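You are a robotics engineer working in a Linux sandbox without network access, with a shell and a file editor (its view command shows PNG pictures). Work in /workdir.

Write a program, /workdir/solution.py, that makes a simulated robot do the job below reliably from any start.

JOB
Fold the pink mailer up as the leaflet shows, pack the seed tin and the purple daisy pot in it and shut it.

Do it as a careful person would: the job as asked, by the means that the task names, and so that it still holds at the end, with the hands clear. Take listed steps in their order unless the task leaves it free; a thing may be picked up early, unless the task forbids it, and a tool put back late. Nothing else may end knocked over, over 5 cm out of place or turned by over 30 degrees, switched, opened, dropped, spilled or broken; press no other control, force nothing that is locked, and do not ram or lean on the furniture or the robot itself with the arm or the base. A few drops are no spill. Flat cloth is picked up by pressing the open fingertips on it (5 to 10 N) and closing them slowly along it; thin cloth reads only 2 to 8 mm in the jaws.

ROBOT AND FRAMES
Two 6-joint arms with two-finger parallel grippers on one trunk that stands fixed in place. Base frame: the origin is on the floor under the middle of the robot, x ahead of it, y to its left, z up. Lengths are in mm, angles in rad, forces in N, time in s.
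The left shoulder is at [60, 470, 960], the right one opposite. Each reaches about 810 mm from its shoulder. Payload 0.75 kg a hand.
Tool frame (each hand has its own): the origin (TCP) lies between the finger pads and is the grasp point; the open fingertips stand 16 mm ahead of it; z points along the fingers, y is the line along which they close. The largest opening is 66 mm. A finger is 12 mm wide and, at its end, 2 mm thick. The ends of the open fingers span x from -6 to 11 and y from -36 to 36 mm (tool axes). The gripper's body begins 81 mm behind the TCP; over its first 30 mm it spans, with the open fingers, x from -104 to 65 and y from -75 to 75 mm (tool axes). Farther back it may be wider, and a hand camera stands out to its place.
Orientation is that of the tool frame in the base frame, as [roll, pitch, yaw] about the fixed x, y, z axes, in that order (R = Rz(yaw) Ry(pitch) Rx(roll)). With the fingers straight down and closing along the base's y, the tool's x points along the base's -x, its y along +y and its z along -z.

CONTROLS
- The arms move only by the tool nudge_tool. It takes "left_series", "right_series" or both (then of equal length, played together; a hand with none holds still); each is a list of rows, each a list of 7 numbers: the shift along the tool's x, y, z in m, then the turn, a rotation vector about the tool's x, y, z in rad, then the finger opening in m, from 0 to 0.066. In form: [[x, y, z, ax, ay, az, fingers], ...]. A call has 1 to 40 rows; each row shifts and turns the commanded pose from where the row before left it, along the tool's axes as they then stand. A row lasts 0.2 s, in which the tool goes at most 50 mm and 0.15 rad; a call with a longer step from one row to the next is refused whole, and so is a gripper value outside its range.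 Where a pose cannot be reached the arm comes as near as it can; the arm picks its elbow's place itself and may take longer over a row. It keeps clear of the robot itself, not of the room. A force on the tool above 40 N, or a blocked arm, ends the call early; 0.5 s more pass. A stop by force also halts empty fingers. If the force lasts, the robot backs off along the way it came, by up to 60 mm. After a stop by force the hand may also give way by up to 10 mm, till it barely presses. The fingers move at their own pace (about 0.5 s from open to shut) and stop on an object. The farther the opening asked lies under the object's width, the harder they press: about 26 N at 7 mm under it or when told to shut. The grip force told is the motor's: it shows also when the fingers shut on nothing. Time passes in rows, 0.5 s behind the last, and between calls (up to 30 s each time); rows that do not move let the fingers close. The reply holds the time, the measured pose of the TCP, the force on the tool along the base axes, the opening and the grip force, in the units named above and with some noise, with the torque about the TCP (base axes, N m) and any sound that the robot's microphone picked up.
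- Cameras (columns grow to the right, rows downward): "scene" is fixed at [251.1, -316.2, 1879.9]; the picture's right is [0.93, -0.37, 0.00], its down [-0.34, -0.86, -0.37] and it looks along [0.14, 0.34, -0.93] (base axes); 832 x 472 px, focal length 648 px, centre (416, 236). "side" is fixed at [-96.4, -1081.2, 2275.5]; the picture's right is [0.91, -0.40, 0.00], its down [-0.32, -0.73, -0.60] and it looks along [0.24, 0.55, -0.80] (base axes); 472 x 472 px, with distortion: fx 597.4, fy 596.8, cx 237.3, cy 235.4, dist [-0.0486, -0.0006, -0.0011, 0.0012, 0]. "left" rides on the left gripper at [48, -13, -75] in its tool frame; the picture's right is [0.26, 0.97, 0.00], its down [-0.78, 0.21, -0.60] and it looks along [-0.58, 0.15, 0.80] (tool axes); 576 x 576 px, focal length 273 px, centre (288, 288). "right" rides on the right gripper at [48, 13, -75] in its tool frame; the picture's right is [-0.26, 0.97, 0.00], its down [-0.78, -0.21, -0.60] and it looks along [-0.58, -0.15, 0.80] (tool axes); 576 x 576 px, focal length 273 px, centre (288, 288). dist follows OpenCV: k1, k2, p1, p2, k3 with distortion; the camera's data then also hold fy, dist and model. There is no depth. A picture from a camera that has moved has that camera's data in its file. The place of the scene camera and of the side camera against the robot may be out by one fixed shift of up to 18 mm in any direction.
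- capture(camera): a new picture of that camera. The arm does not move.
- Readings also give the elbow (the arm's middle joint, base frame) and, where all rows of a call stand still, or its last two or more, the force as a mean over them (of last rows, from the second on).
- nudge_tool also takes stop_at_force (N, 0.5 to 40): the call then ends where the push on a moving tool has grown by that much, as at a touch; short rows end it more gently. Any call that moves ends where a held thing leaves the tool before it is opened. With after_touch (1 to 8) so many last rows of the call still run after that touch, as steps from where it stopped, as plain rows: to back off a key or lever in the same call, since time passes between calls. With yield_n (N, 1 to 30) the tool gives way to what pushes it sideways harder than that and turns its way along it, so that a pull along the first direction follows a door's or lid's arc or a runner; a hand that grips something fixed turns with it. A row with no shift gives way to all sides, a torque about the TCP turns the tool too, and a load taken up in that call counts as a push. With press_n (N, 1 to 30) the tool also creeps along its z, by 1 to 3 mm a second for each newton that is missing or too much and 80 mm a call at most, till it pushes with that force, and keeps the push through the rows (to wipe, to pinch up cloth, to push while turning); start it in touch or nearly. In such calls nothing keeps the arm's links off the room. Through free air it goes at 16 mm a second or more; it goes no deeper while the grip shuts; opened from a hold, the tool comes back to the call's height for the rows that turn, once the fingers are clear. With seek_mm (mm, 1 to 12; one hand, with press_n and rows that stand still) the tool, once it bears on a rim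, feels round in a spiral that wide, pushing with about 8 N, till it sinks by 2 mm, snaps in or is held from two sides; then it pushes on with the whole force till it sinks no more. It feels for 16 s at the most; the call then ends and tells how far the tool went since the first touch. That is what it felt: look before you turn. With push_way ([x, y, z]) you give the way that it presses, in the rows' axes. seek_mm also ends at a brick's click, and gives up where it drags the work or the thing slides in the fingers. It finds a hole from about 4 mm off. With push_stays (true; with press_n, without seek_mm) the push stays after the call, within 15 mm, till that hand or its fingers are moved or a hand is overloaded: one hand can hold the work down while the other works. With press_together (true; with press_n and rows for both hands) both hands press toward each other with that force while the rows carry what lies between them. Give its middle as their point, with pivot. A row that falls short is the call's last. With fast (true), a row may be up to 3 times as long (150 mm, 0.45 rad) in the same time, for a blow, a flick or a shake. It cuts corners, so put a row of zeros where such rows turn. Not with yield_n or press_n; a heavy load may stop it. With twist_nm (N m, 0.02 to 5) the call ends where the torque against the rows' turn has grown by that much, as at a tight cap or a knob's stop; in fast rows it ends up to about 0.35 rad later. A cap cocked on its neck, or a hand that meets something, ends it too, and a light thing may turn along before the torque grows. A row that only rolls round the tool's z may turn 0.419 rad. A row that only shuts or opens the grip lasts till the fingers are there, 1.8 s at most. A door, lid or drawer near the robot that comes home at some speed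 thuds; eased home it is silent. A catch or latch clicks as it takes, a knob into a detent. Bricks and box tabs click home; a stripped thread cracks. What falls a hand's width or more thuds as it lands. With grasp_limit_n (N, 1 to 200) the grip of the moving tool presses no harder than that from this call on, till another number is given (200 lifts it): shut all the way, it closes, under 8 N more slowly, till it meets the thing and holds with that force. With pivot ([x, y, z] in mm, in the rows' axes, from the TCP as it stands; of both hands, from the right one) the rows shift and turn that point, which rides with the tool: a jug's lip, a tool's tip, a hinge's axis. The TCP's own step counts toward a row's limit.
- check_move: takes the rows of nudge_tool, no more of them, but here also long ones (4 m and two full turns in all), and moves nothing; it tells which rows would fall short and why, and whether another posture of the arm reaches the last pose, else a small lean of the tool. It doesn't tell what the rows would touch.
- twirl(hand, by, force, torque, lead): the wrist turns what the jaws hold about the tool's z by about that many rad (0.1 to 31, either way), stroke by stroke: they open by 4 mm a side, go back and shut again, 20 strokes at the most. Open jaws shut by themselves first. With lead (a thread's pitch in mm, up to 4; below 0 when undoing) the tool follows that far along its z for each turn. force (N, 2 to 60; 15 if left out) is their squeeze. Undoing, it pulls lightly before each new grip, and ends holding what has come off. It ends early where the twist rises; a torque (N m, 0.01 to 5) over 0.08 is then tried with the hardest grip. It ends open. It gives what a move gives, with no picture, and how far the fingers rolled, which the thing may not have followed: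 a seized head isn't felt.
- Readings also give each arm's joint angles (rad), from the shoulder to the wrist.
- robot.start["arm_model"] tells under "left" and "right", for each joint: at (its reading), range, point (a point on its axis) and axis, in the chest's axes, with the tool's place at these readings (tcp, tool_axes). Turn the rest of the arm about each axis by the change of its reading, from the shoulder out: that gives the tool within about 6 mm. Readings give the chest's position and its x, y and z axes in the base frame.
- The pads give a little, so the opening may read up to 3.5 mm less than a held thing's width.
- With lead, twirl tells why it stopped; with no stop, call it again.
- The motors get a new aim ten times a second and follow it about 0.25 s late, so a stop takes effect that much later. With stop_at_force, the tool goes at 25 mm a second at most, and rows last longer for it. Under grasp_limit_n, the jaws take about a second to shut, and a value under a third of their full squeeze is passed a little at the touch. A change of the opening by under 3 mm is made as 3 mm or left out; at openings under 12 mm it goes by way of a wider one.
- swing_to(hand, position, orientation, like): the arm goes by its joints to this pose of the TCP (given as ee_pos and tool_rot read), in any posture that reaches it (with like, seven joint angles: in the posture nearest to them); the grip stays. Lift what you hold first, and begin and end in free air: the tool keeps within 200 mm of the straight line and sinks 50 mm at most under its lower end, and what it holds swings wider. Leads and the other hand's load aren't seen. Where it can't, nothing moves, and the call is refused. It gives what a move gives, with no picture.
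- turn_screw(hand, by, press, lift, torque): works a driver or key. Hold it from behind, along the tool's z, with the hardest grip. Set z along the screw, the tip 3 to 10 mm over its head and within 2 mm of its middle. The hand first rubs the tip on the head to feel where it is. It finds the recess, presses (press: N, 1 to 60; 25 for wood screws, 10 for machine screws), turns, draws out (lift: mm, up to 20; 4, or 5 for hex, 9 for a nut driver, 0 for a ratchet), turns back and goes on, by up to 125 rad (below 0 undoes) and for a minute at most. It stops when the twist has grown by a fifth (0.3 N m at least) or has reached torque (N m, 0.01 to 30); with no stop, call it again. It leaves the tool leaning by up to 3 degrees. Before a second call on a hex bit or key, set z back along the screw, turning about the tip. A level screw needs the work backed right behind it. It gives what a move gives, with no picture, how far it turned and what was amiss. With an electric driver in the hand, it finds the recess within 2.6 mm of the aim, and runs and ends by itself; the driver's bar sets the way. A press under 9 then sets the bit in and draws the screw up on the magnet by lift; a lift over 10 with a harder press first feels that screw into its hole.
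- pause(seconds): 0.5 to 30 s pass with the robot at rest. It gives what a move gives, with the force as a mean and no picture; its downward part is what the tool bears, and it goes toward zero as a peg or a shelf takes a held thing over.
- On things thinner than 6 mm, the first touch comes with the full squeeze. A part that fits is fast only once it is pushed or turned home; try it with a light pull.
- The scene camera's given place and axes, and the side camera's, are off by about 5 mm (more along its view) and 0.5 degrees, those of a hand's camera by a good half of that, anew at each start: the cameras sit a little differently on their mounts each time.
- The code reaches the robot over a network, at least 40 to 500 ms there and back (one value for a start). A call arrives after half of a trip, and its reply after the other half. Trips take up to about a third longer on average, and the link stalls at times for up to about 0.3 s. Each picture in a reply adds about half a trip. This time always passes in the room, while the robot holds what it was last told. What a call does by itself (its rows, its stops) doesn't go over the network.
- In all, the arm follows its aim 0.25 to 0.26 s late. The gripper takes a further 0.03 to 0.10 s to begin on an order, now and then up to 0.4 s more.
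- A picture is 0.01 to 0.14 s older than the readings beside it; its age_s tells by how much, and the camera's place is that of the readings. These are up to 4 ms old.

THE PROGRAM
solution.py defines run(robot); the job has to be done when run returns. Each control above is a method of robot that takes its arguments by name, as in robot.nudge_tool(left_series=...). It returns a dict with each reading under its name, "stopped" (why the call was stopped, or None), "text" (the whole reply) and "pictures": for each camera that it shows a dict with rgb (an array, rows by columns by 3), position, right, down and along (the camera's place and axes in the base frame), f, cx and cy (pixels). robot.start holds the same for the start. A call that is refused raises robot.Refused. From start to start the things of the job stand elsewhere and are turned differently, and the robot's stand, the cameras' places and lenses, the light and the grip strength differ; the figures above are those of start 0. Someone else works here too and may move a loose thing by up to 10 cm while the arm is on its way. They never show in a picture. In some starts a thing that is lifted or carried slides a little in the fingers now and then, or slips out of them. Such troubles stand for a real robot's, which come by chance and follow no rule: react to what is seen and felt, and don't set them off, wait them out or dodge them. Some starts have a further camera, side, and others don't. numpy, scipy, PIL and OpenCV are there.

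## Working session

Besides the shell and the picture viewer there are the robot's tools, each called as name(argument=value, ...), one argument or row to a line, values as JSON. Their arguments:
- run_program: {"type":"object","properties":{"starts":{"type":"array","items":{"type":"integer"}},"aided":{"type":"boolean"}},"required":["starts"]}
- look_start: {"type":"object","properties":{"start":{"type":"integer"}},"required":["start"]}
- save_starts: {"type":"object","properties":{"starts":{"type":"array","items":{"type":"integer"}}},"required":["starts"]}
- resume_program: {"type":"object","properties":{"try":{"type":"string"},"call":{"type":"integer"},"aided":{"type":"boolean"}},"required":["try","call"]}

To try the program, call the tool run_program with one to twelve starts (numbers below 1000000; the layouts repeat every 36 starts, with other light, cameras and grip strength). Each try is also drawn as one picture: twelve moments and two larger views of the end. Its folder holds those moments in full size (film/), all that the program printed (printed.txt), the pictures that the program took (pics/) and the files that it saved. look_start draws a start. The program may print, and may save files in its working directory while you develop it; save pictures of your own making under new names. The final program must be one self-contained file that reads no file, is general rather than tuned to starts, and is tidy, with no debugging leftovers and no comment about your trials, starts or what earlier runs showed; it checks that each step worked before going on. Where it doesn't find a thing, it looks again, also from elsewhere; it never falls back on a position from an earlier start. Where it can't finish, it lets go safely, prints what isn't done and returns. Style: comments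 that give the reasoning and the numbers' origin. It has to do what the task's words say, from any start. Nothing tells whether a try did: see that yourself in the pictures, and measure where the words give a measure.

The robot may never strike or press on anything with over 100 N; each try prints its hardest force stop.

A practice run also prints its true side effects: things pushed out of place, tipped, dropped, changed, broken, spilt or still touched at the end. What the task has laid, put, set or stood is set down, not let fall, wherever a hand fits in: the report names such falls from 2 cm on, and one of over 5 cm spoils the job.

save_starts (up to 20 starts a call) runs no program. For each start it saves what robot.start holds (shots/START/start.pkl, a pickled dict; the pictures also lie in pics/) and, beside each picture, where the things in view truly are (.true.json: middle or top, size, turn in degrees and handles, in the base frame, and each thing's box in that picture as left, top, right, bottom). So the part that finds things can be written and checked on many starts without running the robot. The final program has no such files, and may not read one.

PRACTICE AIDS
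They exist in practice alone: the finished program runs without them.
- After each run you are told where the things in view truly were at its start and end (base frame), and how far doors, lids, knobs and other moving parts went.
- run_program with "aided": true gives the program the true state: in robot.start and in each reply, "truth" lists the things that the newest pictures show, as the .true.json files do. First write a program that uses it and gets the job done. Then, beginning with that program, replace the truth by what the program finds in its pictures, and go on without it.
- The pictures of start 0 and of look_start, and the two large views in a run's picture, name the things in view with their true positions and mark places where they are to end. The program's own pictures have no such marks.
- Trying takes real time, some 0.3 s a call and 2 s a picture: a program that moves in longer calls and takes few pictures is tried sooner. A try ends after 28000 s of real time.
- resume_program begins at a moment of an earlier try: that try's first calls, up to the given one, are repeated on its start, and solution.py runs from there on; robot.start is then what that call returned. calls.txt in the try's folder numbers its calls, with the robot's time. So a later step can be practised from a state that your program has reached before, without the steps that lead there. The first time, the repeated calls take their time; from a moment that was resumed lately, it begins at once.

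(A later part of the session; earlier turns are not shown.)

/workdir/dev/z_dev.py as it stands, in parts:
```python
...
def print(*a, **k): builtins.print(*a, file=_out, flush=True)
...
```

```bash
cd /workdir; cat dev/c_steps.py dev/z_dev.py; cat dev/e17.py
```

```text
HEEL = vec(6.5, 0, 16)
def arc(deg,r,off=0):
    a=np.radians(deg); return r*np.cos(a)+off*np.sin(a), r*np.sin(a)-off*np.cos(a)
def mp(h,az,dip,roll=0): return pointing(az*SIDE[h],dip,roll*SIDE[h])
def mv(h,u,v,z): return vec(u,v*SIDE[h],z)
def hold(A,h,point,R,force=16,width=OPEN,tip=HEEL,z=2.5,up=25):
    P=vec(*point,z); A.travel(h,Goal(P+(0,0,up),R,tip,width),[Goal(P)]); A.move({h:Goal(P+(0,0,7))},free=True)
    A.move({h:[Goal(P+(0,0,2.5)),Goal(push=(0,0,-force))]},step=3)
def let_go(A,h,up=30):
    p,R=A.aim(h); A.move({h:[Goal(push=(0,0,0)),Goal(p+R@A.arm[h].tip+(0,0,up))]},free=True)
def wing_goal(th,la,om,beta=15,w=None,at=(178,110),push=None):
    ang={'back':th,'lid':la,'left wing':om}; Q,t=panel_poses(ang)['left wing']
    return Goal(Q@vec(*at,0)+t,Q@pointing(-90-beta,0,-90),vec(2.5,0,0),w,push)
def P1(th): return wing_goal(th,np.interp(th,[30,90],[0,-3]),np.interp(th,[0,90,130],[38,10,-2]))
def P2(th,F=0,w=None): return wing_goal(th,np.interp(th,[44,90,160],[0,-7,-10]),np.interp(th,[44,90,130],[25,10,-3]),32,w,(185,110),(0,0,-F))
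L,Rr='left','right'
def to_box(A,x,y,z=740): return A.from_base(vec(x,y,z),np.eye(3))[0]
def friction_lift(S,A,h,edge,out,R,goals):
    """edge: point on the table at the card's edge; out: unit vector away from the card"""
    A.travel(h,Goal(edge+9*out+(0,0,45),R,pad_tip(SIDE[h]),OPEN),[Goal(edge)]+goals); A.move({h:Goal(edge+9*out+(0,0,6))},free=True); A.settle(h)
    A.move({h:[Goal(edge+6*out),Goal(push=(0,0,-10))]},step=3); S.show('table',[h]); z=vec(0,0,A.tip(h)[2])
    A.move({h:[Goal(edge+6*out+z,push=(0,0,-6)),Goal(edge+z,push=-11*out+(0,0,-6))]},step=3); S.show('edge',[h])
def park(S,A):
    R=A.axes.T@pointing(40,85,90); c=to_box(A,*S.things['seed tin']['centre'][:2]); d=to_box(A,530,-190)
    A.travel(Rr,Goal(c+(0,0,60),R,TIP,OPEN)); A.move({Rr:Goal(c+(0,0,5))},free=True); A.move({Rr:Goal(width=40)},rest=3)
    A.move({Rr:[Goal(c+(0,0,40)),Goal(d+(0,0,40)),Goal(d+(0,0,4))]}); A.move({Rr:Goal(width=OPEN)},rest=2); A.move({Rr:Goal(d+(0,0,70))}); S.show('parked',[Rr])
def drag(S,A):
    R=mp(L,-90,88,-90); hold(A,L,(0,0),R,14,tip=TIP); S.show('on',[L]); A.move({L:Goal((-20,-20,5))},step=6); S.show('dragged',[L]); let_go(A,L); S.show('free',[L]); S.sync()
def wing(S,A):
    hold(A,Rr,(170,-40),pointing(70,48,0)); S.sync()
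    def W(a,r=56.5,F=8):
        v,z=arc(a,r); fv,fz=arc(a,-F); return Goal((182,72+v,z),push=(0,fv,fz))
    G=[W(a) for a in (3,6,12,18,26,34,42,50,58,66,74)]+[W(74,F=0),Goal((182,135,45))]
    friction_lift(S,A,L,vec(182,128.5,0),vec(0,1,0),pointing(-90,80,-90),G); A.move({L:G}); S.show('off',[L]); let_go(A,Rr)
def back1(S,A):
    hold(A,Rr,(-15,-30),pointing(70,48,0)); S.sync(); g=wing_goal(0,0,38,w=40)
    A.travel(L,Goal(g.point-55*g.axes[:,2],g.axes,g.tip,40),[P1(a) for a in range(0,91,10)]+[P2(a) for a in range(90,166,15)]); A.move({L:g},free=True); A.move({L:Goal(width=0)},rest=3)
    A.move({L:[P1(a) for a in list(range(5,91,5))+[80,70,60,50,44]]}); S.show('back44',[L]); let_go(A,Rr,45)
    p,R=A.aim(L); d=to_box(A,400,45); A.move({L:Goal(p+R@A.arm[L].tip+(d[0],d[1],1))},step=8); A.move({L:Goal(width=30)},rest=2); S.capture(camera='scene'); S.show('carried',[L]); S.sync()
def side_hold(S,A,h,u=-10,F=26): hold(A,h,(u,142*SIDE[h]),mp(h,-90,38,0),F); S.sync()
def back2(S,A):
    side_hold(S,A,Rr); A.move({L:P2(44)},free=True); A.move({L:Goal(width=0)},rest=3); S.show('regrip',[L])
    for a0 in (44,84,124):
        A.move({L:[P2(a,np.interp(a,[44,70],[0,4])) for a in np.linspace(a0,a0+40,9)[1:]]}); S.show(f'back{a0+40}',[L])
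    A.move({L:[P2(th,np.interp(th,[80,148],[0,4])) for th in range(160,89,-5)]+[wing_goal(84,0,10,32,None,(185,110),(0,0,0))]})
    A.move({L:Goal(width=40)},rest=2); p,R=A.aim(L); A.move({L:Goal(p-50*R[:,2])}); S.capture(camera='scene'); S.show('off',[L]); S.sync()
def front(S,A):
    v=-50
    def W(a,r=64.2,F=8,off=0,w=None):
        u,z=arc(a,r,off); fu,fz=arc(a,-F); return Goal((-54-u,v,z),push=(-fu,0,fz),width=w)
    G=[W(a) for a in (3,6,12,18,26,34,42,50,58)]
    friction_lift(S,A,L,vec(-118.2,v,0),vec(-1,0,0),pointing(0,80,-90),G); A.move({L:G}); S.show('58',[L])
    A.move({L:[W(66,60,4,2),W(74,55,0,2),W(82,50,0,2),W(90,48,0,2)]}); S.show('90',[L])
    for a0 in(90,126): A.move({L:[W(a,48,0,2,35) for a in range(a0+9,a0+37,9)]}); S.show(f'{a0+36}',[L])
    A.move({L:[W(a,48,0,2) for a in range(150,69,-10)]+[Goal((-85,v,90))]}); S.capture(camera='scene'); S.show('done',[L]); S.sync()
def ears(S,A,h):
    for wall,su,az in(('back',1,(-125,-60)),('front',-1,(-55,-115))):
        nm=f'{h} {wall} ear'; base=dict(S.ang)
        def E(a,off=5.5,s=38): return Goal(on_panel(nm,{**base,nm:a},su*76,(80+s)*SIDE[h],-off),mp(h,np.interp(a,[0,160],az),40,0),TIP,0)
        G=[E(a) for a in range(0,166,15)]; g=E(0,14,75)
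        A.travel(h,g,G); A.move({h:[E(0,14),*G[:7]]}); S.show(wall+'90',[h]); A.move({h:G[7:]}); S.show(wall+'165',[h])
        A.move({h:G[-2:3:-1]+[E(45,10,70)]}); S.show('off',[h])
    S.sync()
def chain_point(h,o,t,r,off=0,panel='inner'):
    return on_panel(f'{h} {panel}',{h+' outer':o,h+' top':t/2,h+' inner':t/2},SIDE_U,((155.1 if panel=='inner' else 83.4)+r)*SIDE[h],-off)
SIDE_U=-14
def curl(S,A,h):
    def W(o,t,r=63.8,F=8,off=0,w=None):
        p=chain_point(h,o,t,r,off)-(0,0,1.4*(off==0)); return Goal(p,push=F*unit(chain_point(h,o,t,0)-chain_point(h,o,t,60)),width=w)
    G=[W(0,a) for a in (3,6,12,18,26,34,42,50,58)]
    friction_lift(S,A,h,mv(h,SIDE_U,218.9,0),mv(h,0,1,0),mp(h,-90,80,-90),G); A.move({h:G}); S.show('58',[h])
    A.move({h:[W(5,64,60,4,2),W(12,68,55,0,2),W(20,72,50,0,2),W(35,80,50,0,2),W(45,90,50,0,2)]}); S.show('45/90',[h])
    A.move({h:[W(42,105,50,0,2),W(35,120,50,0,2),W(32,128,50,0,2)]}); S.show('32/128',[h])
    A.move({h:[W(42,105,50,0,2),W(35,80,50,0,2),W(20,55,50,0,2),W(15,40,60,0,10)]}); S.show('off',[h]); S.sync()
def steps(S,A,*todo):
    for name,f,*a in todo:
        print('--',name)
        try: f(S,A,*a); S.keep(name)
        except Trouble as e: S.show('TROUBLE '+([l for l in str(e).split('\n') if 'reach' in l or 'stopped' in l]+[str(e)])[0][:200]); return
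def swap(S,A,h,u=-10): let_go(A,OTHER[h],45); side_hold(S,A,h,u)

def axes_of(z,y):
    """tool axes: fingers along z, closing along y, hand camera (x) as low as can be"""
    z=unit(z); y=unit(y-z*(y@z)); return np.column_stack([np.cross(y,z),y,z])
def floor_hold(S,A,h,v=-35,F=24,u=-8,w=OPEN):
    R=pointing(180,98,0); P=vec(u,v,2.5)
    A.travel(h,Goal(P+(-12,0,85),R,TIP,w),[Goal(P)]); A.move({h:Goal(P+(0,0,8))},free=True)
    A.move({h:[Goal(P+(0,0,2.5)),Goal(push=(0,0,-F))]},step=3); S.sync()
def back2(S,A):
    side_hold(S,A,Rr); A.move({L:P2(44)},free=True); A.move({L:Goal(width=0)},rest=3)
    A.move({L:[P2(a,np.interp(a,[44,70,128],[0,4,6])) for a in np.linspace(44,130,18)[1:]]}); S.show('130',[L]); expect(S,back=128)
    let_go(A,Rr); S.show('unheld',[L]); S.sync()
    def B(th,off=4,F=0,r=50): return Goal(on_panel('back',{'back':th},54+r,-55,-off),pointing(125,45,-60),TIP,0,(0,0,-F))
    th=S.ang['back']; A.travel(Rr,B(th,35),[B(th),B(170)]); A.move({Rr:B(th,4,3)},step=6); S.show('touch',[Rr])
    A.move({L:[P2(a,F) for a,F in((136,5),(143,3),(150,2))],Rr:[B(a,4,F) for a,F in((138,6),(146,8),(154,10))]},step=6); S.show('both')
    A.move({L:Goal(width=30,push=(0,0,0))},rest=2); p,R=A.aim(L); A.move({L:Goal(p-50*R[:,2])}); S.show('Loff',[Rr]); expect(S,back=152)
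    hold(A,L,(-10,145),mp(L,-90,38,0),22)
    for a in(162,170): A.move({Rr:B(a,4,12)},step=6); S.show(f'{a}',[Rr])
    A.move({Rr:[B(a,4,(a-100)/10) for a in range(160,99,-10)]}); S.show('100',[Rr])
    A.move({Rr:[B(90),Goal(B(90).point+(20,-20,15))]}); S.show('off',[Rr]); expect(S,back=88); let_go(A,L); S.sync()
def front1(S,A):
    v=-20; floor_hold(S,A,Rr,-35,18,u=5)
    def W(a,r=64.2,F=8,off=0,w=None):
        u,z=arc(a,r,off); fu,fz=arc(a,-F); return Goal((-54-u,v,z),push=(-fu,0,fz),width=w)
def pinch_over(S,A,h,panel,at,s,tilt,last=170):
    """at: place along the crease (flat coordinates of a point on it)"""
    S.watch=[panel,PANELS[panel][0]]; base={**S.ang,panel:0}; Q,t=panel_poses(base)[panel]; c=Q@vec(*at,0)+t; n=Q[:,2]; axis=Q@vec(*PANELS[panel][2],0); d=np.cross(n,axis)
    up=axis*np.sign(axis[2]); z=-d*np.cos(np.radians(tilt))-up*np.sin(np.radians(tilt)); R=axes_of(z,n); y=1
    if R[2,0]>0: R=axes_of(z,-n); y=-1
    def P(a,r,off=2.4): a=np.radians(a); return c+r*(np.cos(a)*d+np.sin(a)*n)+off*(np.sin(a)*d-np.cos(a)*n)
    def G(a,r,off=2.4):
        p=P(a,r,off); w=float(np.clip((p-c)@n+1.4+np.interp(a,[110,135],[6,0]),0,OPEN)) if a>=90 else s+10
        return Goal(p,R,pad_tip(y,w),w)
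    a0=S.ang[panel]; sweep=[G(a,s+2) for a in np.linspace(a0,90,4)]
    g=G(a0,s+2,14); A.travel(h,Goal(g.point-35*z,R,g.tip,g.width),sweep); A.move({h:g},free=True)
    A.move({h:sweep}); S.show('90',[h])
    A.move({h:[G(a,s+2) for a in(105,120)]}); S.show('120',[h]); A.move({h:[G(a,s+2) for a in(132,144,154)]}); S.show('154',[h])
    A.move({h:Goal(width=0,tip=TIP)},rest=2); S.show('shut',[h])
    A.move({h:[G(a,s+2) for a in(150,135,120,100,90)]+[G(90,s+2,25)]}); S.show('off',[h])
    A.move({h:Goal(A.tip(h)-35*z)}); expect(S,**{panel:93})
def ears(S,A,h):
    for wall,su in(('back',1),('front',-1)):
        pinch_over(S,A,h,f'{h} {wall} ear',(su*(54+27),79.85*SIDE[h]),20,30); S.sync()


import pickle, builtins, os, sys
np.set_printoptions(precision=1, suppress=True, linewidth=200)
_out = open('out.txt', 'w')
def print(*a, **k): builtins.print(*a, file=_out, flush=True)
NAMES = {'front wall': 'front', 'back wall': 'back', 'lid': 'lid', 'tuck flap': 'tuck'}
for _s in SIDE:
    NAMES.update({_s + ' outer wall': _s + ' outer', _s + ' wall top': _s + ' top', _s + ' inner wall': _s + ' inner',
                  _s + ' front ear': _s + ' front ear', _s + ' back ear': _s + ' back ear', _s + ' lid wing': _s + ' wing'})
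def short(k): return ''.join(w[0] for w in k.split()).upper() if ' ' in k else k
class Spy:
    """wraps the robot: counts calls, keeps the truth and a trace"""
    def __init__(s, robot):
        s.watch = []; s.robot = robot; s.start = robot.start; s.Refused = robot.Refused; s.n = 0; s.ang = dict.fromkeys(NAMES.values(),0.0); s.things = {}; s.trace = []; s.arms = None; s.note(robot.start); s.last = robot.start
    def sync(s):
        P={'front wall':(-54,0),'back wall':(54,0),'left outer wall':(0,83.4),'right outer wall':(0,-83.4)}; a=[];b=[]
        for t in s.fresh:
            k=t['name'].replace('pink mailer ','')
            if k=='pink mailer': a.append((0,0)); b.append(t['centre'][:2]); yaw=t['yaw']+90
            if k in P: a.append(P[k]); b.append(t['pivot'][:2])
        if not a: return
        a=np.array(a,float); b=np.array(b); da=a-a.mean(0); db=b-b.mean(0)
        ang=np.arctan2((da[:,0]*db[:,1]-da[:,1]*db[:,0]).sum(),(da*db).sum()) if len(a)>2 else np.radians(yaw)
        A=s.arms; A.axes=yawed(ang); A.origin=vec(*(b.mean(0)-A.axes[:2,:2]@a.mean(0)),740)
    def note(s, r):
        if 'truth' in r: s.fresh = r['truth']
        for t in r.get('truth') or []:
            k = t['name'].replace('pink mailer ', ''); s.things[k] = t
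            if k in NAMES: s.ang[NAMES[k]] = t['now']
        seen = {NAMES[t['name'][12:]]: t for t in r.get('truth') or [] if t['name'][12:] in NAMES}; s.stale = [k for k in s.ang if k not in seen]
        def elev(a, b, axis):
            d = vec(*b) - vec(*a); axis = unit(axis); out = np.cross(vec(0, 0, 1), axis); return np.degrees(np.arctan2(d[2], d @ out)) % 360
        for wall, kids in (('back', ('lid', 'left back ear', 'right back ear')), ('front', ('left front ear', 'right front ear')), ('left outer', ('left top',)), ('right outer', ('right top',))):
            for k in kids:
                if wall in s.stale and k in seen and s.arms:
                    m = s.things['pink mailer']; Rb = yawed(np.radians(m['yaw'] + 90)); X = Rb.T @ (vec(*seen[k]['pivot']) - vec(*m['centre']))
                    out = np.cross(vec(0, 0, 1), vec(*PANELS[wall][2], 0)); a = np.degrees(np.arctan2(X[2], (X - vec(*PANELS[wall][1], 0)) @ out))
                    if 'ear' in k:
                        ax = Rb.T @ vec(*seen[k]['axis']); ax = ax * np.sign(ax[2] if abs(ax[2]) > .1 else (ax @ out) * (X - vec(*PANELS[wall][1], 0)) @ out); a = np.degrees(np.arctan2(ax[2], ax @ out))
                    s.ang[wall] = a; s.stale.remove(wall)
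    def __getattr__(s, name):
        def f(**k):
            r = getattr(s.robot, name)(**k); s.n += 1; s.note(r)
            if 'left_ee_pos' in r: s.last = r
            for l in r.get('text', '').split('\n'):
                if any(w in l for w in ('short', 'sound', 'heard', 'click', 'left the tool')): print('   >>', s.n, l[:200])
            return r
        return f
    def box(s):
        m = s.things.get('pink mailer')
        return m and (vec(*m['centre']), m['yaw'] + 90, m['tilt'])
    def show(s, tag='', hands=SIDE):
        A = s.arms; o = f'{s.n} {tag}'
        for h in hands:
            a = A.arm[h]; o += f" |{h[0]} {A.tip(h)} e{A.miss(h)} F{np.round(A.axes.T @ a.force).astype(int)}" + (f' w{a.opening}' if .5 < a.opening < 65 else '')
        b = s.box(); ang = {k: round(v) for k, v in s.ang.items()}
        if b: o += f' box{np.round(A.axes.T @ (b[0] - A.origin)).astype(int)} {b[1] - np.degrees(np.arctan2(A.axes[1,0], A.axes[0,0])):.0f} {b[2]}'
        old = s.trace[-1]['ang'] if s.trace else {}
        print(o, *[f'{short(k)}={v}' for k, v in ang.items() if v != round(old.get(k, 0))], *[short(k)+'?' for k in s.watch if k in s.stale])
        s.trace.append(dict(n=s.n, tag=tag, ang=dict(s.ang), box=b, frame=(A.axes, A.origin), hands={h: (*A.pose(h), A.arm[h].opening) for h in SIDE}, q={h: A.arm[h].aim for h in SIDE}))
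        pickle.dump(s.trace, open('trace.pkl', 'wb'))
    def keep(s, name):
        A = s.arms; print('CHECKPOINT', name, s.n)
        pickle.dump(dict(n=s.n, arm={h: a.__dict__ for h, a in A.arm.items()}, axes=A.axes, origin=A.origin, ang=s.ang), open(name + '.pkl', 'wb'))
def begin(robot, resume=None):
    S = Spy(robot); A = S.arms = Arms(S)
    def obstacles():
        X=np.vstack([COARSE[n]@Q.T+t for n,(Q,t) in panel_poses(S.ang).items()]); X=X[X[:,2]>8]@A.axes.T+A.origin
        return np.vstack([np.c_[X,np.full(len(X),6.)],[[*S.things[k]['centre'],30] for k in('seed tin','purple daisy pot') if k in S.things]+[[550,450,740,110]]])
    A.obstacles=obstacles
    if resume:
        d = pickle.load(open('/workdir/runs/' + resume + '.pkl', 'rb')); S.n = d['n']; A.axes, A.origin = d['axes'], d['origin']; S.ang = {**d['ang'], **S.ang}
        for h in SIDE: A.arm[h].__dict__.update(d['arm'][h])
    else:
        A.arm['left'].offset = np.radians([-.49, .08, -.13, 1.01, .26, -4.69]); A.arm['right'].offset = np.radians([.88, 1.06, -1.21, -3.41, 1.22, -.21])
        for h, s in SIDE.items(): A.swing(h, vec(320, 220 * s, 950), pointing(-60 * s, 85))
        c0, a = pickle.load(open('/workdir/tmp/poses.pkl', 'rb'))[21]; A.axes, A.origin = yawed(a), vec(*c0, 740)
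    return S, A
def expect(S,**k):
    if type(S.robot).__name__=='Fake': S.ang.update({a.replace('_',' '):b for a,b in k.items()})
def standby(S,A,h):
    if A.arm[h].push.any(): let_go(A,h,85)
    A.travel(h,Goal(mv(h,-30,215,150),mp(h,-90,60,0),TIP,OPEN))
def front2(S,A):
    S.watch=['front']; v=-62; side_hold(S,A,Rr,F=26); a0=S.ang['front']; d=min(15,64.2*np.sin(np.radians(a0))-2)
    def W(a,F=0,off=0):
        w=np.interp(a,[90,120,150],[66,30,3]); R=pointing(0,np.interp(a,[90,150],[80,68]),-90)
        u,z=arc(a,64.2 if a<80 else 64.2-d,1.4+off); p=vec(-54-u,v,z+1.4)+(d*R[:,2] if a<80 else 0)
        fu,fz=arc(a,-F); return Goal(p,R,pad_tip(1,w),w,(-fu,0,fz) if a<90 else (0,0,-F))
    g=W(a0); A.travel(L,Goal(g.point+(-10,0,50),g.axes,g.tip,g.width),[g,W(150)]); A.move({L:Goal(g.point+(-10,0,0))},free=True); A.settle(L)
    A.move({L:[W(a0,2)]+[W(a,4) for a in np.linspace(a0+4,60,6)]},step=5); S.show('60',[L])
    A.move({L:[W(70,3),W(79,2),W(90)]}); S.show('90',[L])
    A.move({L:[W(a,(a-90)/9) for a in range(100,141,10)]}); S.show('140',[L])
    A.move({L:W(156,12)},step=5); S.show('156',[L])
    A.move({L:[W(a,(a-90)/9) for a in range(140,89,-10)]+[W(79,0,6),Goal((-80,v,95))]}); S.show('done',[L]); expect(S,front=88); standby(S,A,L); let_go(A,Rr); S.show('end',[L]); S.sync()
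def sweep(S,A,h,wall):
    su=1 if wall=='back' else -1; nm=f'{h} {wall} ear'; base=dict(S.ang); S.watch=[nm,wall]
    def E(a,off=4,s=42):
        return Goal(on_panel(nm,{**base,nm:a},su*(54+12),(80+s)*SIDE[h],-off),mp(h,-90-su*np.interp(a,[0,110],[42,-5]),40,0),TIP,0)
    g=E(base[nm],22); A.travel(h,Goal(g.point-40*g.axes[:,2],g.axes,TIP,0),[E(a) for a in(0,50,110)]); A.move({h:g},free=True); A.settle(h)
    for a in(10,25,45,70,95,120): A.move({h:E(a)},step=6); S.show(f'{a}',[h])
    A.move({h:[E(a) for a in(100,80,60,45)]+[E(45,14)]}); S.show('off',[h]); p,R=A.aim(h); A.move({h:Goal(A.tip(h)-40*R[:,2])}); expect(S,**{nm:60}); S.sync()
def wall_hold(S,A,h,F=16,angle=88):
    R=mp(h,-90,68,180); c=vec(2.5,0,0)
    def P(a,r=45): return on_panel('front',{'front':a},-54-r,32*SIDE[h])
    a=S.ang['front']; A.travel(h,Goal(P(a)-50*R[:,2],R,c,50),[Goal(P(angle))]); A.move({h:Goal(P(a))},free=True)
    A.move({h:Goal(P(angle),width=8)},step=3); A.move({h:Goal(width=0)},rest=2); A.move({h:Goal(push=(0,0,-F))}); S.show('held',[h]); S.sync()
def wall_free(S,A,h):
    A.move({h:Goal(push=(0,0,0))}); A.move({h:Goal(width=45)},rest=2); p,R=A.aim(h); A.move({h:Goal(A.tip(h)-55*R[:,2])}); standby(S,A,h)
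def nudge_side(S,A,h):
    S.watch=[h+' outer',h+' top',h+' inner']
    def W(t,F=8):
        p=chain_point(h,0,t,63.8)-(0,0,1.4); return Goal(p,push=F*unit(chain_point(h,0,t,0)-chain_point(h,0,t,60)))
    G=[W(a) for a in (3,6,12,18,26,34,42,50,58,66)]
    friction_lift(S,A,h,mv(h,SIDE_U,218.9,0),mv(h,0,1,0),mp(h,-90,80,-90),G); A.move({h:G}); S.show('66',[h])
    A.move({h:[W(66,0),Goal(W(66).point+mv(h,0,30,8))]}); S.show('off',[h]); expect(S,**{h+' top':10,h+' inner':10})
def side_axes(h,D):
    s=SIDE[h]; D=np.radians(D); z=vec(-.1,-s*np.cos(D),-np.sin(D)); up=vec(0,-s*np.sin(D),np.cos(D)); R=axes_of(z,up)
    return (R,1) if R[0,0]>0 else (axes_of(z,-up),-1)
def on_inner(h,o,top,inner,r,off): return on_panel(h+' inner',{h+' outer':o,h+' top':top,h+' inner':inner},SIDE_U,(155.1+r)*SIDE[h],-off)
def raise_side(S,A,h):
    o0,p0,t0=(S.ang[f'{h} {k}'] for k in('outer','top','inner')); S.watch=[h+' outer',h+' top',h+' inner']; R,y=side_axes(h,50)
    d=min(20,(on_inner(h,o0,p0,t0,63.8,0)[2]-4)/np.sin(np.radians(72)))
    def G(o,t,back=0):
        if o+t<72: p=on_inner(h,o,p0,t-p0,63.8,1.4+back)+d*R[:,2]-(2+.42*d)*y*R[:,1]
        else: p=on_inner(h,o,p0,t-p0,63.8-d,3+back)
        return Goal(p,R,pad_tip(y,0),0)
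    t=p0+t0+14; way=[G(o,t) for o in np.linspace(o0,90,10)]; g=G(o0,p0+t0); p=g.point+mv(h,0,14,0)
    A.travel(h,Goal(p-40*R[:,2],R,g.tip,0),way); A.move({h:Goal(p)},free=True); A.settle(h); A.move({h:g},step=6)
    A.move({h:way}); S.show('up',[h]); A.move({h:way[-2:4:-1]+[G(35,t-10,15)]}); S.show('off',[h]); expect(S,**{h+' outer':46})
def roll(S,A,h):
    s=SIDE[h]; o0,p0,t0=(S.ang[f'{h} {k}'] for k in('outer','top','inner')); S.watch=[h+' outer',h+' top',h+' inner']
    def G(o,top,inner,r,back=0):
        t=top+inner; D=np.interp(o+t,[75,130,180,270],[38,48,50,87]); R,y=side_axes(h,D)
        p=on_inner(h,o,top,inner,r,np.interp(o+t,[72,130,270],[3.4,2.4,1.4])+back)
        w=np.clip((84.8+np.interp(t,[60,110],[10,0])-s*p[1])/np.sin(np.radians(D)),20 if t<150 else 0,OPEN)
        return Goal(p,R,pad_tip(y,w),w)
    up=[G(o,p0,t0+3,14) for o in np.linspace(o0,91,5)]
    way=[(91,25,38,15),(91,45,42,17),(91,65,46,20),(90,80,52,24),(90,88,62,29),(90,90,76,35),(90,90,88,40)]
    g=G(o0,p0,t0,14,12); A.travel(h,Goal(g.point-30*g.axes[:,2],g.axes,g.tip,g.width),up+[G(*x) for x in way]); A.move({h:g},free=True); A.settle(h)
    A.move({h:up},step=10); S.show('up',[h]); S.keep('up')
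    for x in way: A.move({h:G(*x)},step=6); S.show(str(x),[h])
    A.move({h:Goal(width=0,tip=TIP)},rest=4); S.show('shut',[h]); S.keep('shut')
    A.move({h:Goal(width=24)},rest=3); S.show('open',[h]); A.move({h:Goal(A.tip(h)+(0,0,70))}); S.show('off',[h]); standby(S,A,h)
def regrip(S,A,h): standby(S,A,h); wall_hold(S,A,h)
def run(robot):
    S,A=begin(robot,'034_start21/nudge')
    steps(S,A,('raise',raise_side,L),('roll',roll,L))
```

View /workdir/start0/pics/000_scene.png

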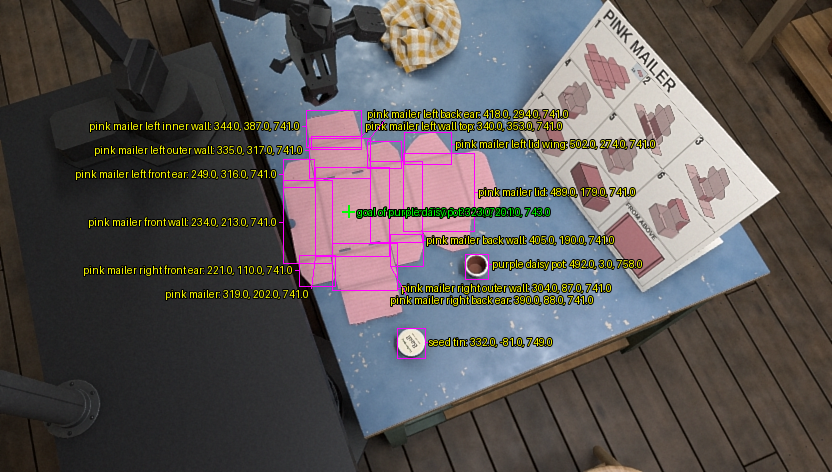

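```bash
cd /workdir; cat runs/035_start21/out.txt | cut -c1-220; echo; cat runs/036_start21/out.txt | cut -c1-220; ls runs/036_start21 runs/036_start21/*/ | head -60; cat dev/viz.py dev/fake.py
```

```text
-- roll
169 120 |l [-11.   38.   51.7] e[ 3.  -0.4  2.5] F[-3  2  3] w52.6 box[ 0 -2  1] -0 0 front=90 back=78 LO=90 LT=11 LI=106 LFE=101 LBE=101 LW=8 RT=1 RFE=-1 RBE=-7
CHECKPOINT r120 169
170 (90, 135) |l [-11.   41.9  47.3] e[ 3.  -2.8  8.4] F[-6  4 11] w44.8 |r [-55.3 -31.1  45.7] e[-0.3 -0.9 -0.7] F[ 1  1 16] w2.0 box[ 0 -3  1] -0 0 LO=91 LT=5 LI=118 LFE=105
   >> 171 stopped in row 2 (left hand): the held thing left the tool; the commanded pose is now the measured one
172 (90, 150) |l [-10.2  50.9  36.1] e[ 3.8 -2.4  5.4] F[-4  4  0] w32.6 |r [-55.  -31.5  46. ] e[ 0.  -1.3 -0.4] F[-3 -4  8] w2.0 box[ 1 -3  2] -0 0 LO=90 LT=13 LI=130 LFE=96 LBE=90
173 (90, 165) |l [-10.1  59.6  32. ] e[ 3.9 -4.1  7. ] F[-6  5  0] w23.0 |r [-54.9 -31.6  46. ] e[ 0.1 -1.4 -0.4] F[ 0 -1 11] w2.0 box[ 1 -3  2] -1 0 LT=29 LI=127 LFE=93
174 (90, 178) |l [-10.5  68.7  29.3] e[ 3.5 -4.8  6.9] F[-5  4  0] w14.2 |r [-54.8 -31.6  45.9] e[ 0.2 -1.4 -0.5] F[-1 -1 10] w2.0 box[ 1 -3  2] -0 0 LT=46 LI=124 LFE=91
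175 shut |l [-9.9 76.5 28.3] e[ 4.1 -2.7  6.3] F[-5  5  1] w9.4 box[ 1 -4  2] -1 0 LT=54 LFE=90
CHECKPOINT shut 175
176 down8 |l [-9.7 76.7 28. ] e[ 4.3 -2.5  6. ] F[-4  3  7] w8.8 box[ 1 -4  2] -1 0 LT=56 LI=123
177 down16 |l [-9.5 76.9 27.8] e[ 4.5 -2.3  5.8] F[-1  1 14] w8.6 box[ 1 -4  1] -1 0 back=79 LT=57 LI=122
178 down24 |l [-9.4 77.  27.6] e[ 4.6 -2.2  5.6] F[-2  1 21] w8.5 box[ 1 -4  1] -1 0 LT=58
180 open |l [-9.8 75.4 28.1] e[ 4.2 -3.8  6. ] F[-2  0  1] w24.7 box[ 1 -4  1] -1 0 back=80 LT=48 LI=117
181 off |l [ -6.3  71.8 104.8] e[ 3.6 -3.5  6.7] F[ 0  0 -4] w24.5 box[ 1 -3  1] -1 0 back=79 LO=52 LT=32 LI=74 LBE=89
CHECKPOINT roll 182

-- raise
169 up |l [-11.9  56.9 109. ] e[2.1 0.5 1.2] F[-4  3  3] box[ 0 -2  1] -0 0 front=90 back=78 LO=79 LT=9 LI=49 LFE=101 LBE=101 LW=8 RT=1 RFE=-1 RBE=-7
170 off |l [-15.6 176.1  74.8] e[ 0.4 -1.4  2. ] F[0 0 2] box[ 0 -2  2] -0 0 LO=36 LT=1 LI=28
CHECKPOINT raise 170
-- roll
174 up |l [-9.5 75.  86.3] e[ 4.5 -1.3  0.2] F[-3  3  2] w25.9 box[ 0 -2  1] -0 0 LO=89 LT=4 LI=35
CHECKPOINT up 174
175 (91, 25, 38, 15) |l [-8.7 65.9 82.9] e[ 5.3 -0.9  1.9] F[-4  4  5] w36.2 box[ 0 -2  1] -0 0 LO=91 LT=10 LI=48
176 (91, 45, 42, 17) |l [-8.7 61.6 75.8] e[5.3 1.2 2.2] F[-5  5  6] w39.2 box[ 0 -2  1] -0 0 LT=20 LI=60
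177 (91, 65, 46, 20) |l [-7.9 55.1 67.4] e[ 6.1 -1.6  4.2] F[-5  4  6] w32.8 box[ 0 -2  1] -0 0 LT=32 LI=72
178 (90, 80, 52, 24) |l [-6.9 56.4 55.9] e[ 7.1 -1.2  3.3] F[-5  5  5] w28.1 box[ 0 -2  1] -0 0 LI=98 LBE=99
179 (90, 88, 62, 29) |l [-7.7 59.1 44.8] e[ 6.3 -1.5  2.6] F[-4  4  4] w24.5 box[ 0 -2  1] -0 0 LO=90 LT=29 LI=119 LFE=97 LBE=92
180 (90, 90, 76, 35) |l [-7.3 64.3 38.9] e[ 6.7 -2.3  6.3] F[-5  5  8] w18.7 box[ 0 -2  1] -0 0 LT=35 LI=125 LFE=93 LBE=90
181 (90, 90, 88, 40) |l [-7.4 69.6 35.7] e[ 6.6 -4.1  9.4] F[-7  8 16] w13.9 box[ 0 -2  1] -0 0 LT=44 LI=124 LFE=91
182 shut |l [-7.3 77.3 33.7] e[ 6.7 -1.9  7.8] F[-3  4 14] w9.7 box[ 0 -2  1] -0 0 LT=52 LFE=90
CHECKPOINT shut 182
183 open |l [-9.6 74.  29.1] e[ 4.4 -5.3  3.2] F[ 0 -1  3] w23.8 box[ 0 -2  1] -0 0 LT=42 LI=120
184 off |l [ -5.8  69.1 101.4] e[ 3.8 -4.9  2.4] F[ 0  0 -3] w23.6 box[ 0 -3  1] -0 0 LO=51 LT=25 LI=71 LBE=89
CHECKPOINT roll 185
runs/036_start21:
calls.txt
film
film.png
out.txt
printed.txt
raise.pkl
roll.pkl
shut.pkl
solution.py
trace.pkl
up.pkl

runs/036_start21/film/:
00_384s.png
01_384s.png
02_406s.png
03_406s.png
04_406s.png
05_406s.png
06_428s.png
07_428s.png
08_428s.png
09_428s.png
10_437s.png
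11_437s.png
"""viz.py trace.pkl out.png idx...   draws states and lists contacts"""
import sys, pickle
exec(open('/workdir/dev/a_kin.py').read()); rv=turn
exec(open('/workdir/dev/a_model.py').read())
from scipy.spatial import ConvexHull
def boxpts(x,y,z): return np.array([[a,b,c] for a in x for b in y for c in z],float)
def hand_parts(h,w):
    P={}
    for s in(1,-1):
        st=[(16,-1.5,6.5,2),(0,-7,11,8.5),(-20,-17,18,18.5),(-50,-30,29,29),(-70,-30,29,29)]
        pts=np.array([[x,s*(w/2+y),z] for z,x0,x1,t in st for x in(x0,x1) for y in(0,t)],float)
        P['tip%+d'%s]=pts[:8]; P['fing%+d'%s]=pts[4:]
    P['rail']=boxpts((-22,22),(-76,76),(-95,-70)); P['body']=boxpts((-32,32),(-42,42),(-210,-95))
    P['cam']=boxpts((22,58),(-13*SIDE[h]-11,-13*SIDE[h]+11),(-95,-70)); P['d405']=boxpts((-125,-32),(-23,23),(-130,-88))
    return P
def panel_pts(step=3):
    S={}
    for n,(_,_,_,poly) in PANELS.items():
        a=np.array(poly,'f4'); g=np.mgrid[a[:,0].min():a[:,0].max():step,a[:,1].min():a[:,1].max():step].reshape(2,-1).T
        g=[p for p in g if cv2.pointPolygonTest(a,(float(p[0]),float(p[1])),False)>=0]
        for p,q in zip(a,np.roll(a,-1,0)): g+=list(np.linspace(p,q,int(np.linalg.norm(q-p)/1.5)+2))
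        S[n]=np.c_[np.array(g),np.zeros(len(g))]
    return S
PP=panel_pts()
def placed(st):
    Rb,tb=np.eye(3),vec(0,0,0)
    if st.get('box'):
        ax,o=st['frame']; Rb=ax.T@yawed(np.radians(st['box'][1])); tb=ax.T@(st['box'][0]-o); tb[2]=0
    return {n:(Rb@Q,Rb@t+tb) for n,(Q,t) in panel_poses(st['ang']).items()}
def contacts(st,within=3):
    out=[]; poses=placed(st); H={}
    for h,(p,R,w) in st['hands'].items():
        for k,pts in hand_parts(h,w).items():
            X=pts@R.T+p; eq=ConvexHull(X).equations; H[h,k]=(X,eq)
            if X[:,2].min()<within and not k.startswith('tip'): out.append(f'{h[0]}.{k}-table {X[:,2].min():.0f}')
            ax,o=st['frame']; B=X@ax.T+o; d=np.maximum(B[:,0]-160,B[:,2]-830).min()
            if d<15: out.append(f'{h[0]}.{k}-platform {d:.0f}')
            for n,(Q,t) in poses.items():
                Y=PP[n]@Q.T+t; d=(Y@eq[:,:3].T+eq[:,3]).max(1); i=d.argmin()
                if d[i]-1.4<within: out.append(f'{h[0]}.{k}-{n} {d[i]-1.4:.0f}')
    for (h,k),(X,eq) in H.items():
        for (h2,k2),(X2,eq2) in H.items():
            if h=='left' and h2=='right':
                d=max((X2@eq[:,:3].T+eq[:,3]).min(0).max(),(X@eq2[:,:3].T+eq2[:,3]).min(0).max())
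                if d<15: out.append(f'l.{k}-r.{k2} {d:.0f}')
    return out
def draw(st,az,el,size=330,scale=.75,centre=(0,0,80)):
    V=pointing(az,el); V=np.column_stack([-V[:,1],V[:,0],V[:,2]]); im=np.full((size,size,3),255,np.uint8); Z=np.full((size,size),1e9); yy,xx=np.mgrid[:size,:size]
    def face(X,col,edge=True):
        Y=(X-centre)@V*scale; Y[:,:2]+=size/2; n=np.cross(Y[1]-Y[0],Y[2]-Y[0]); n/=np.linalg.norm(n)+1e-9
        m=np.zeros((size,size),np.uint8); P=np.round(Y[:,:2]*8).astype('i4'); cv2.fillPoly(m,[P],1,shift=3)
        if edge: cv2.polylines(m,[P],True,2,shift=3)
        i=np.nonzero(m); d=np.clip(Y[0,2]-((xx[i]-Y[0,0])*n[0]+(yy[i]-Y[0,1])*n[1])/(n[2] if abs(n[2])>1e-3 else 1e-3),Y[:,2].min(),Y[:,2].max())
        k=d<Z[i]; i=(i[0][k],i[1][k]); Z[i]=d[k]; im[i]=np.where((m[i]==2)[:,None],60,np.array(col)*(.55+.45*abs(n@unit((.3,.5,.8)))))
    for n,(Q,t) in placed(st).items(): face(np.c_[PANELS[n][3],np.zeros(len(PANELS[n][3]))]@Q.T+t,(120,200,255) if 'ear' in n else (200,180,255))
    for h,(p,R,w) in st['hands'].items():
        for k,pts in hand_parts(h,w).items():
            X=pts@R.T+p
            for s in ConvexHull(X).simplices: face(X[s],(230,150,90) if h=='left' else (110,200,110),False)
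    cv2.putText(im,f"{st.get('n','')} {st['tag']}",(2,12),0,.45,(0,0,0),1); return im
if __name__=='__main__':
    T=pickle.load(open(sys.argv[1],'rb')); a=sys.argv[2:]
    idx=[i for i,s in enumerate(T) if not a or str(s['n']) in a]
    for i in idx: print(T[i]['n'],T[i]['tag'],*contacts(T[i]),sep='; ')
    if a: cv2.imwrite('/workdir/tmp/a.png',np.vstack([np.hstack([draw(T[i],*v) for i in idx]) for v in((0,10),(-90,10),(0,89))]))
"""dry run: checks reach only"""
import pickle,sys,os
os.chdir('/workdir/tmp'); exec(open('/workdir/solution.py').read())
class Fake:
    class Refused(Exception): pass
    def __init__(s,n):
        s.start=pickle.load(open(f'/workdir/shots/{n}/start.pkl','rb')); s.start['truth']=__import__('json').load(open(f'/workdir/shots/{n}/pics/000_scene.true.json'))['things']; s.r=dict(s.start); del s.r['truth']; s.start['truth']=[t for t in s.start['truth'] if 'mailer' not in t['name']]; s.r['text']=''; s.r['stopped']=None; s.n=0; s.rows=0
    def put(s,h,p,R,q,w):
        m,_=joint_lag(h,q); a=A_[0].arm[h]; q2=a.aim-a.offset if w is not None else q; p,R=forward(h,q2)
        s.r.update({h+'_ee_pos':p,h+'_tool_rot':Rotation.from_matrix(R).as_euler('xyz'),h+'_joint angles':np.insert(q2,2,0)})
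        if w is not None: s.r[h+'_width']=w
    def swing_to(s,hand,position,orientation,**k):
        p,R=np.array(position),Rotation.from_euler('xyz',orientation).as_matrix(); s.put(hand,p,R,nearest_posture(hand,p,R,np.delete(s.r[hand+'_joint angles'],2)),None); return dict(s.r)
    def nudge_tool(s,**k):
        s.n+=1; s.rows+=max(len(k.get(h+'_series',[])) for h in SIDE)
        for h in SIDE:
            for r in k.get(h+'_series',[]): assert np.linalg.norm(r[:3])<=.05 and np.linalg.norm(r[3:6])<=.15,r
            if h+'_series' in k: s.put(h,None,None,A_[0].arm[h].q_told,r[6]*1000)
        return dict(s.r)
    def capture(s,camera): return dict(s.r,pictures=s.start['pictures'])
    def pause(s,**k): return dict(s.r)
A_=[]; _init=Arms.__init__
def init(s,r): _init(s,r); A_.append(s)
Arms.__init__=init; _row=Arm.command_for
def row(s,q,*a):
    if abs(q-s.aim).max()>.3: builtins.print('JUMP',s.hand,f.n,s.aim,q)
    return _row(s,q,*a)
Arm.command_for=row; Arm.learn=lambda *a:None
f=Fake(int(sys.argv[1])); run(f); builtins.print('dry ok',f.n,f.rows*.2+f.n*.7)
```

```bash
cd /workdir; python3 -c "
import json
d=json.load(open('shots/21/pics/000_scene.true.json'))
for t in d['things']: print({k:v for k,v in t.items() if k!='box'})
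print({k:v for k,v in d.items() if k!='things'})
"; cat runs/036_start21/printed.txt | tail -30; ls pics tmp
```

```text
{'name': 'pink mailer', 'centre': [344.0, 71.0, 741.0], 'size': [166.0, 108.0, 3.0], 'yaw': -89.0, 'tilt': 0, 'foot_top_z': [740.0, 743.0]}
{'name': 'seed tin', 'centre': [460.0, -129.0, 749.0], 'size': [50.0, 50.0, 18.0], 'yaw': 55.0, 'tilt': 0, 'foot_top_z': [740.0, 758.0]}
{'name': 'pink mailer inside', 'top': [348.0, 71.0, 743.0], 'size': [122.0, 81.0], 'yaw': -89.0}
{'name': 'purple daisy pot', 'centre': [611.0, -109.0, 758.0], 'size': [42.0, 41.0, 36.0], 'yaw': -142.0, 'tilt': 0, 'foot_top_z': [740.0, 776.0]}
{'name': 'pink mailer left back ear', 'centre': [427.0, 176.0, 741.0], 'handles': [[423.0, 195.0, 741.0]], 'moves': 'turns', 'axis': [1.0, 0.02, 0.0], 'pivot': [430.0, 153.0, 741.0], 'now': 0.0, 'shut_open': [90.0, 0.0]}
{'name': 'pink mailer left outer wall', 'centre': [342.0, 187.0, 741.0], 'moves': 'turns', 'axis': [1.0, 0.02, 0.0], 'pivot': [342.0, 155.0, 741.0], 'now': -0.0, 'shut_open': [90.0, 0.0]}
{'name': 'pink mailer left wall top', 'centre': [341.0, 223.0, 741.0], 'moves': 'turns', 'axis': [1.0, 0.02, 0.0], 'pivot': [341.0, 220.0, 741.0], 'now': 0.0, 'shut_open': [90.0, 0.0]}
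{'name': 'pink mailer back wall', 'centre': [430.0, 73.0, 741.0], 'moves': 'turns', 'axis': [0.02, -1.0, 0.0], 'pivot': [398.0, 72.0, 741.0], 'now': -0.0, 'shut_open': [90.0, 0.0]}
{'name': 'pink mailer left inner wall', 'centre': [341.0, 258.0, 741.0], 'handles': [[340.0, 283.0, 741.0]], 'moves': 'turns', 'axis': [1.0, 0.02, 0.0], 'pivot': [341.0, 226.0, 741.0], 'now': 0.0, 'shut_open': [90.0, 0.0]}
{'name': 'pink mailer left front ear', 'centre': [257.0, 174.0, 741.0], 'handles': [[261.0, 192.0, 741.0]], 'moves': 'turns', 'axis': [1.0, 0.02, 0.0], 'pivot': [255.0, 150.0, 741.0], 'now': -0.0, 'shut_open': [90.0, 0.0]}
{'name': 'pink mailer left lid wing', 'centre': [514.0, 170.0, 741.0], 'handles': [[524.0, 194.0, 741.0]], 'moves': 'turns', 'axis': [1.0, 0.02, 0.0], 'pivot': [512.0, 146.0, 741.0], 'now': 0.0, 'shut_open': [90.0, 0.0]}
{'name': 'pink mailer front wall', 'centre': [258.0, 70.0, 741.0], 'moves': 'turns', 'axis': [-0.02, 1.0, 0.0], 'pivot': [290.0, 71.0, 741.0], 'now': -0.0, 'shut_open': [90.0, 0.0]}
{'name': 'pink mailer lid', 'centre': [515.0, 74.0, 741.0], 'moves': 'turns', 'axis': [0.02, -1.0, 0.0], 'pivot': [463.0, 73.0, 741.0], 'now': -0.0, 'shut_open': [90.0, 0.0]}
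{'name': 'pink mailer right back ear', 'centre': [430.0, -31.0, 741.0], 'handles': [[427.0, -49.0, 741.0]], 'moves': 'turns', 'axis': [-1.0, -0.02, 0.0], 'pivot': [432.0, -7.0, 741.0], 'now': 0.0, 'shut_open': [90.0, 0.0]}
{'name': 'pink mailer right outer wall', 'centre': [345.0, -45.0, 741.0], 'moves': 'turns', 'axis': [-1.0, -0.02, 0.0], 'pivot': [345.0, -12.0, 741.0], 'now': -0.0, 'shut_open': [90.0, 0.0]}
{'name': 'pink mailer right lid wing', 'centre': [517.0, -22.0, 741.0], 'handles': [[527.0, -46.0, 741.0]], 'moves': 'turns', 'axis': [-1.0, -0.02, 0.0], 'pivot': [515.0, 2.0, 741.0], 'now': 0.0, 'shut_open': [90.0, 0.0]}
{'time_s': 0.0}
pics:

tmp:
a.png
avg.npy
ba.py
back1.pkl
back2.pkl
backup.pkl
blank0.png
cams21.pkl
carry.pkl
col.py
curl.pkl
drag.pkl
earsL.pkl
earsR.pkl
fr.py
fr2.py
front.pkl
front2.pkl
frontpre.pkl
frontup.pkl
g.py
hand.pkl
hold.pkl
hull.py
kc.py
kc2.py
lay.py
leaf0.png
log.pkl
m.py
nudge.pkl
out.txt
over.pkl
park.pkl
pinch.pkl
poses.pkl
pre.pkl
press.pkl
r120.pkl
raise.pkl
rect.py
regrip.pkl
res21.pkl
roll.pkl
root.pkl
s1.py
s2.py
sheet0.png
sheet1.png
sheet2.png
sheet3.png
shut.pkl
st.py
swap.pkl
swap2.pkl
swleft.pkl
t.py
t1.py
trace.pkl
up.pkl
wing.pkl
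```

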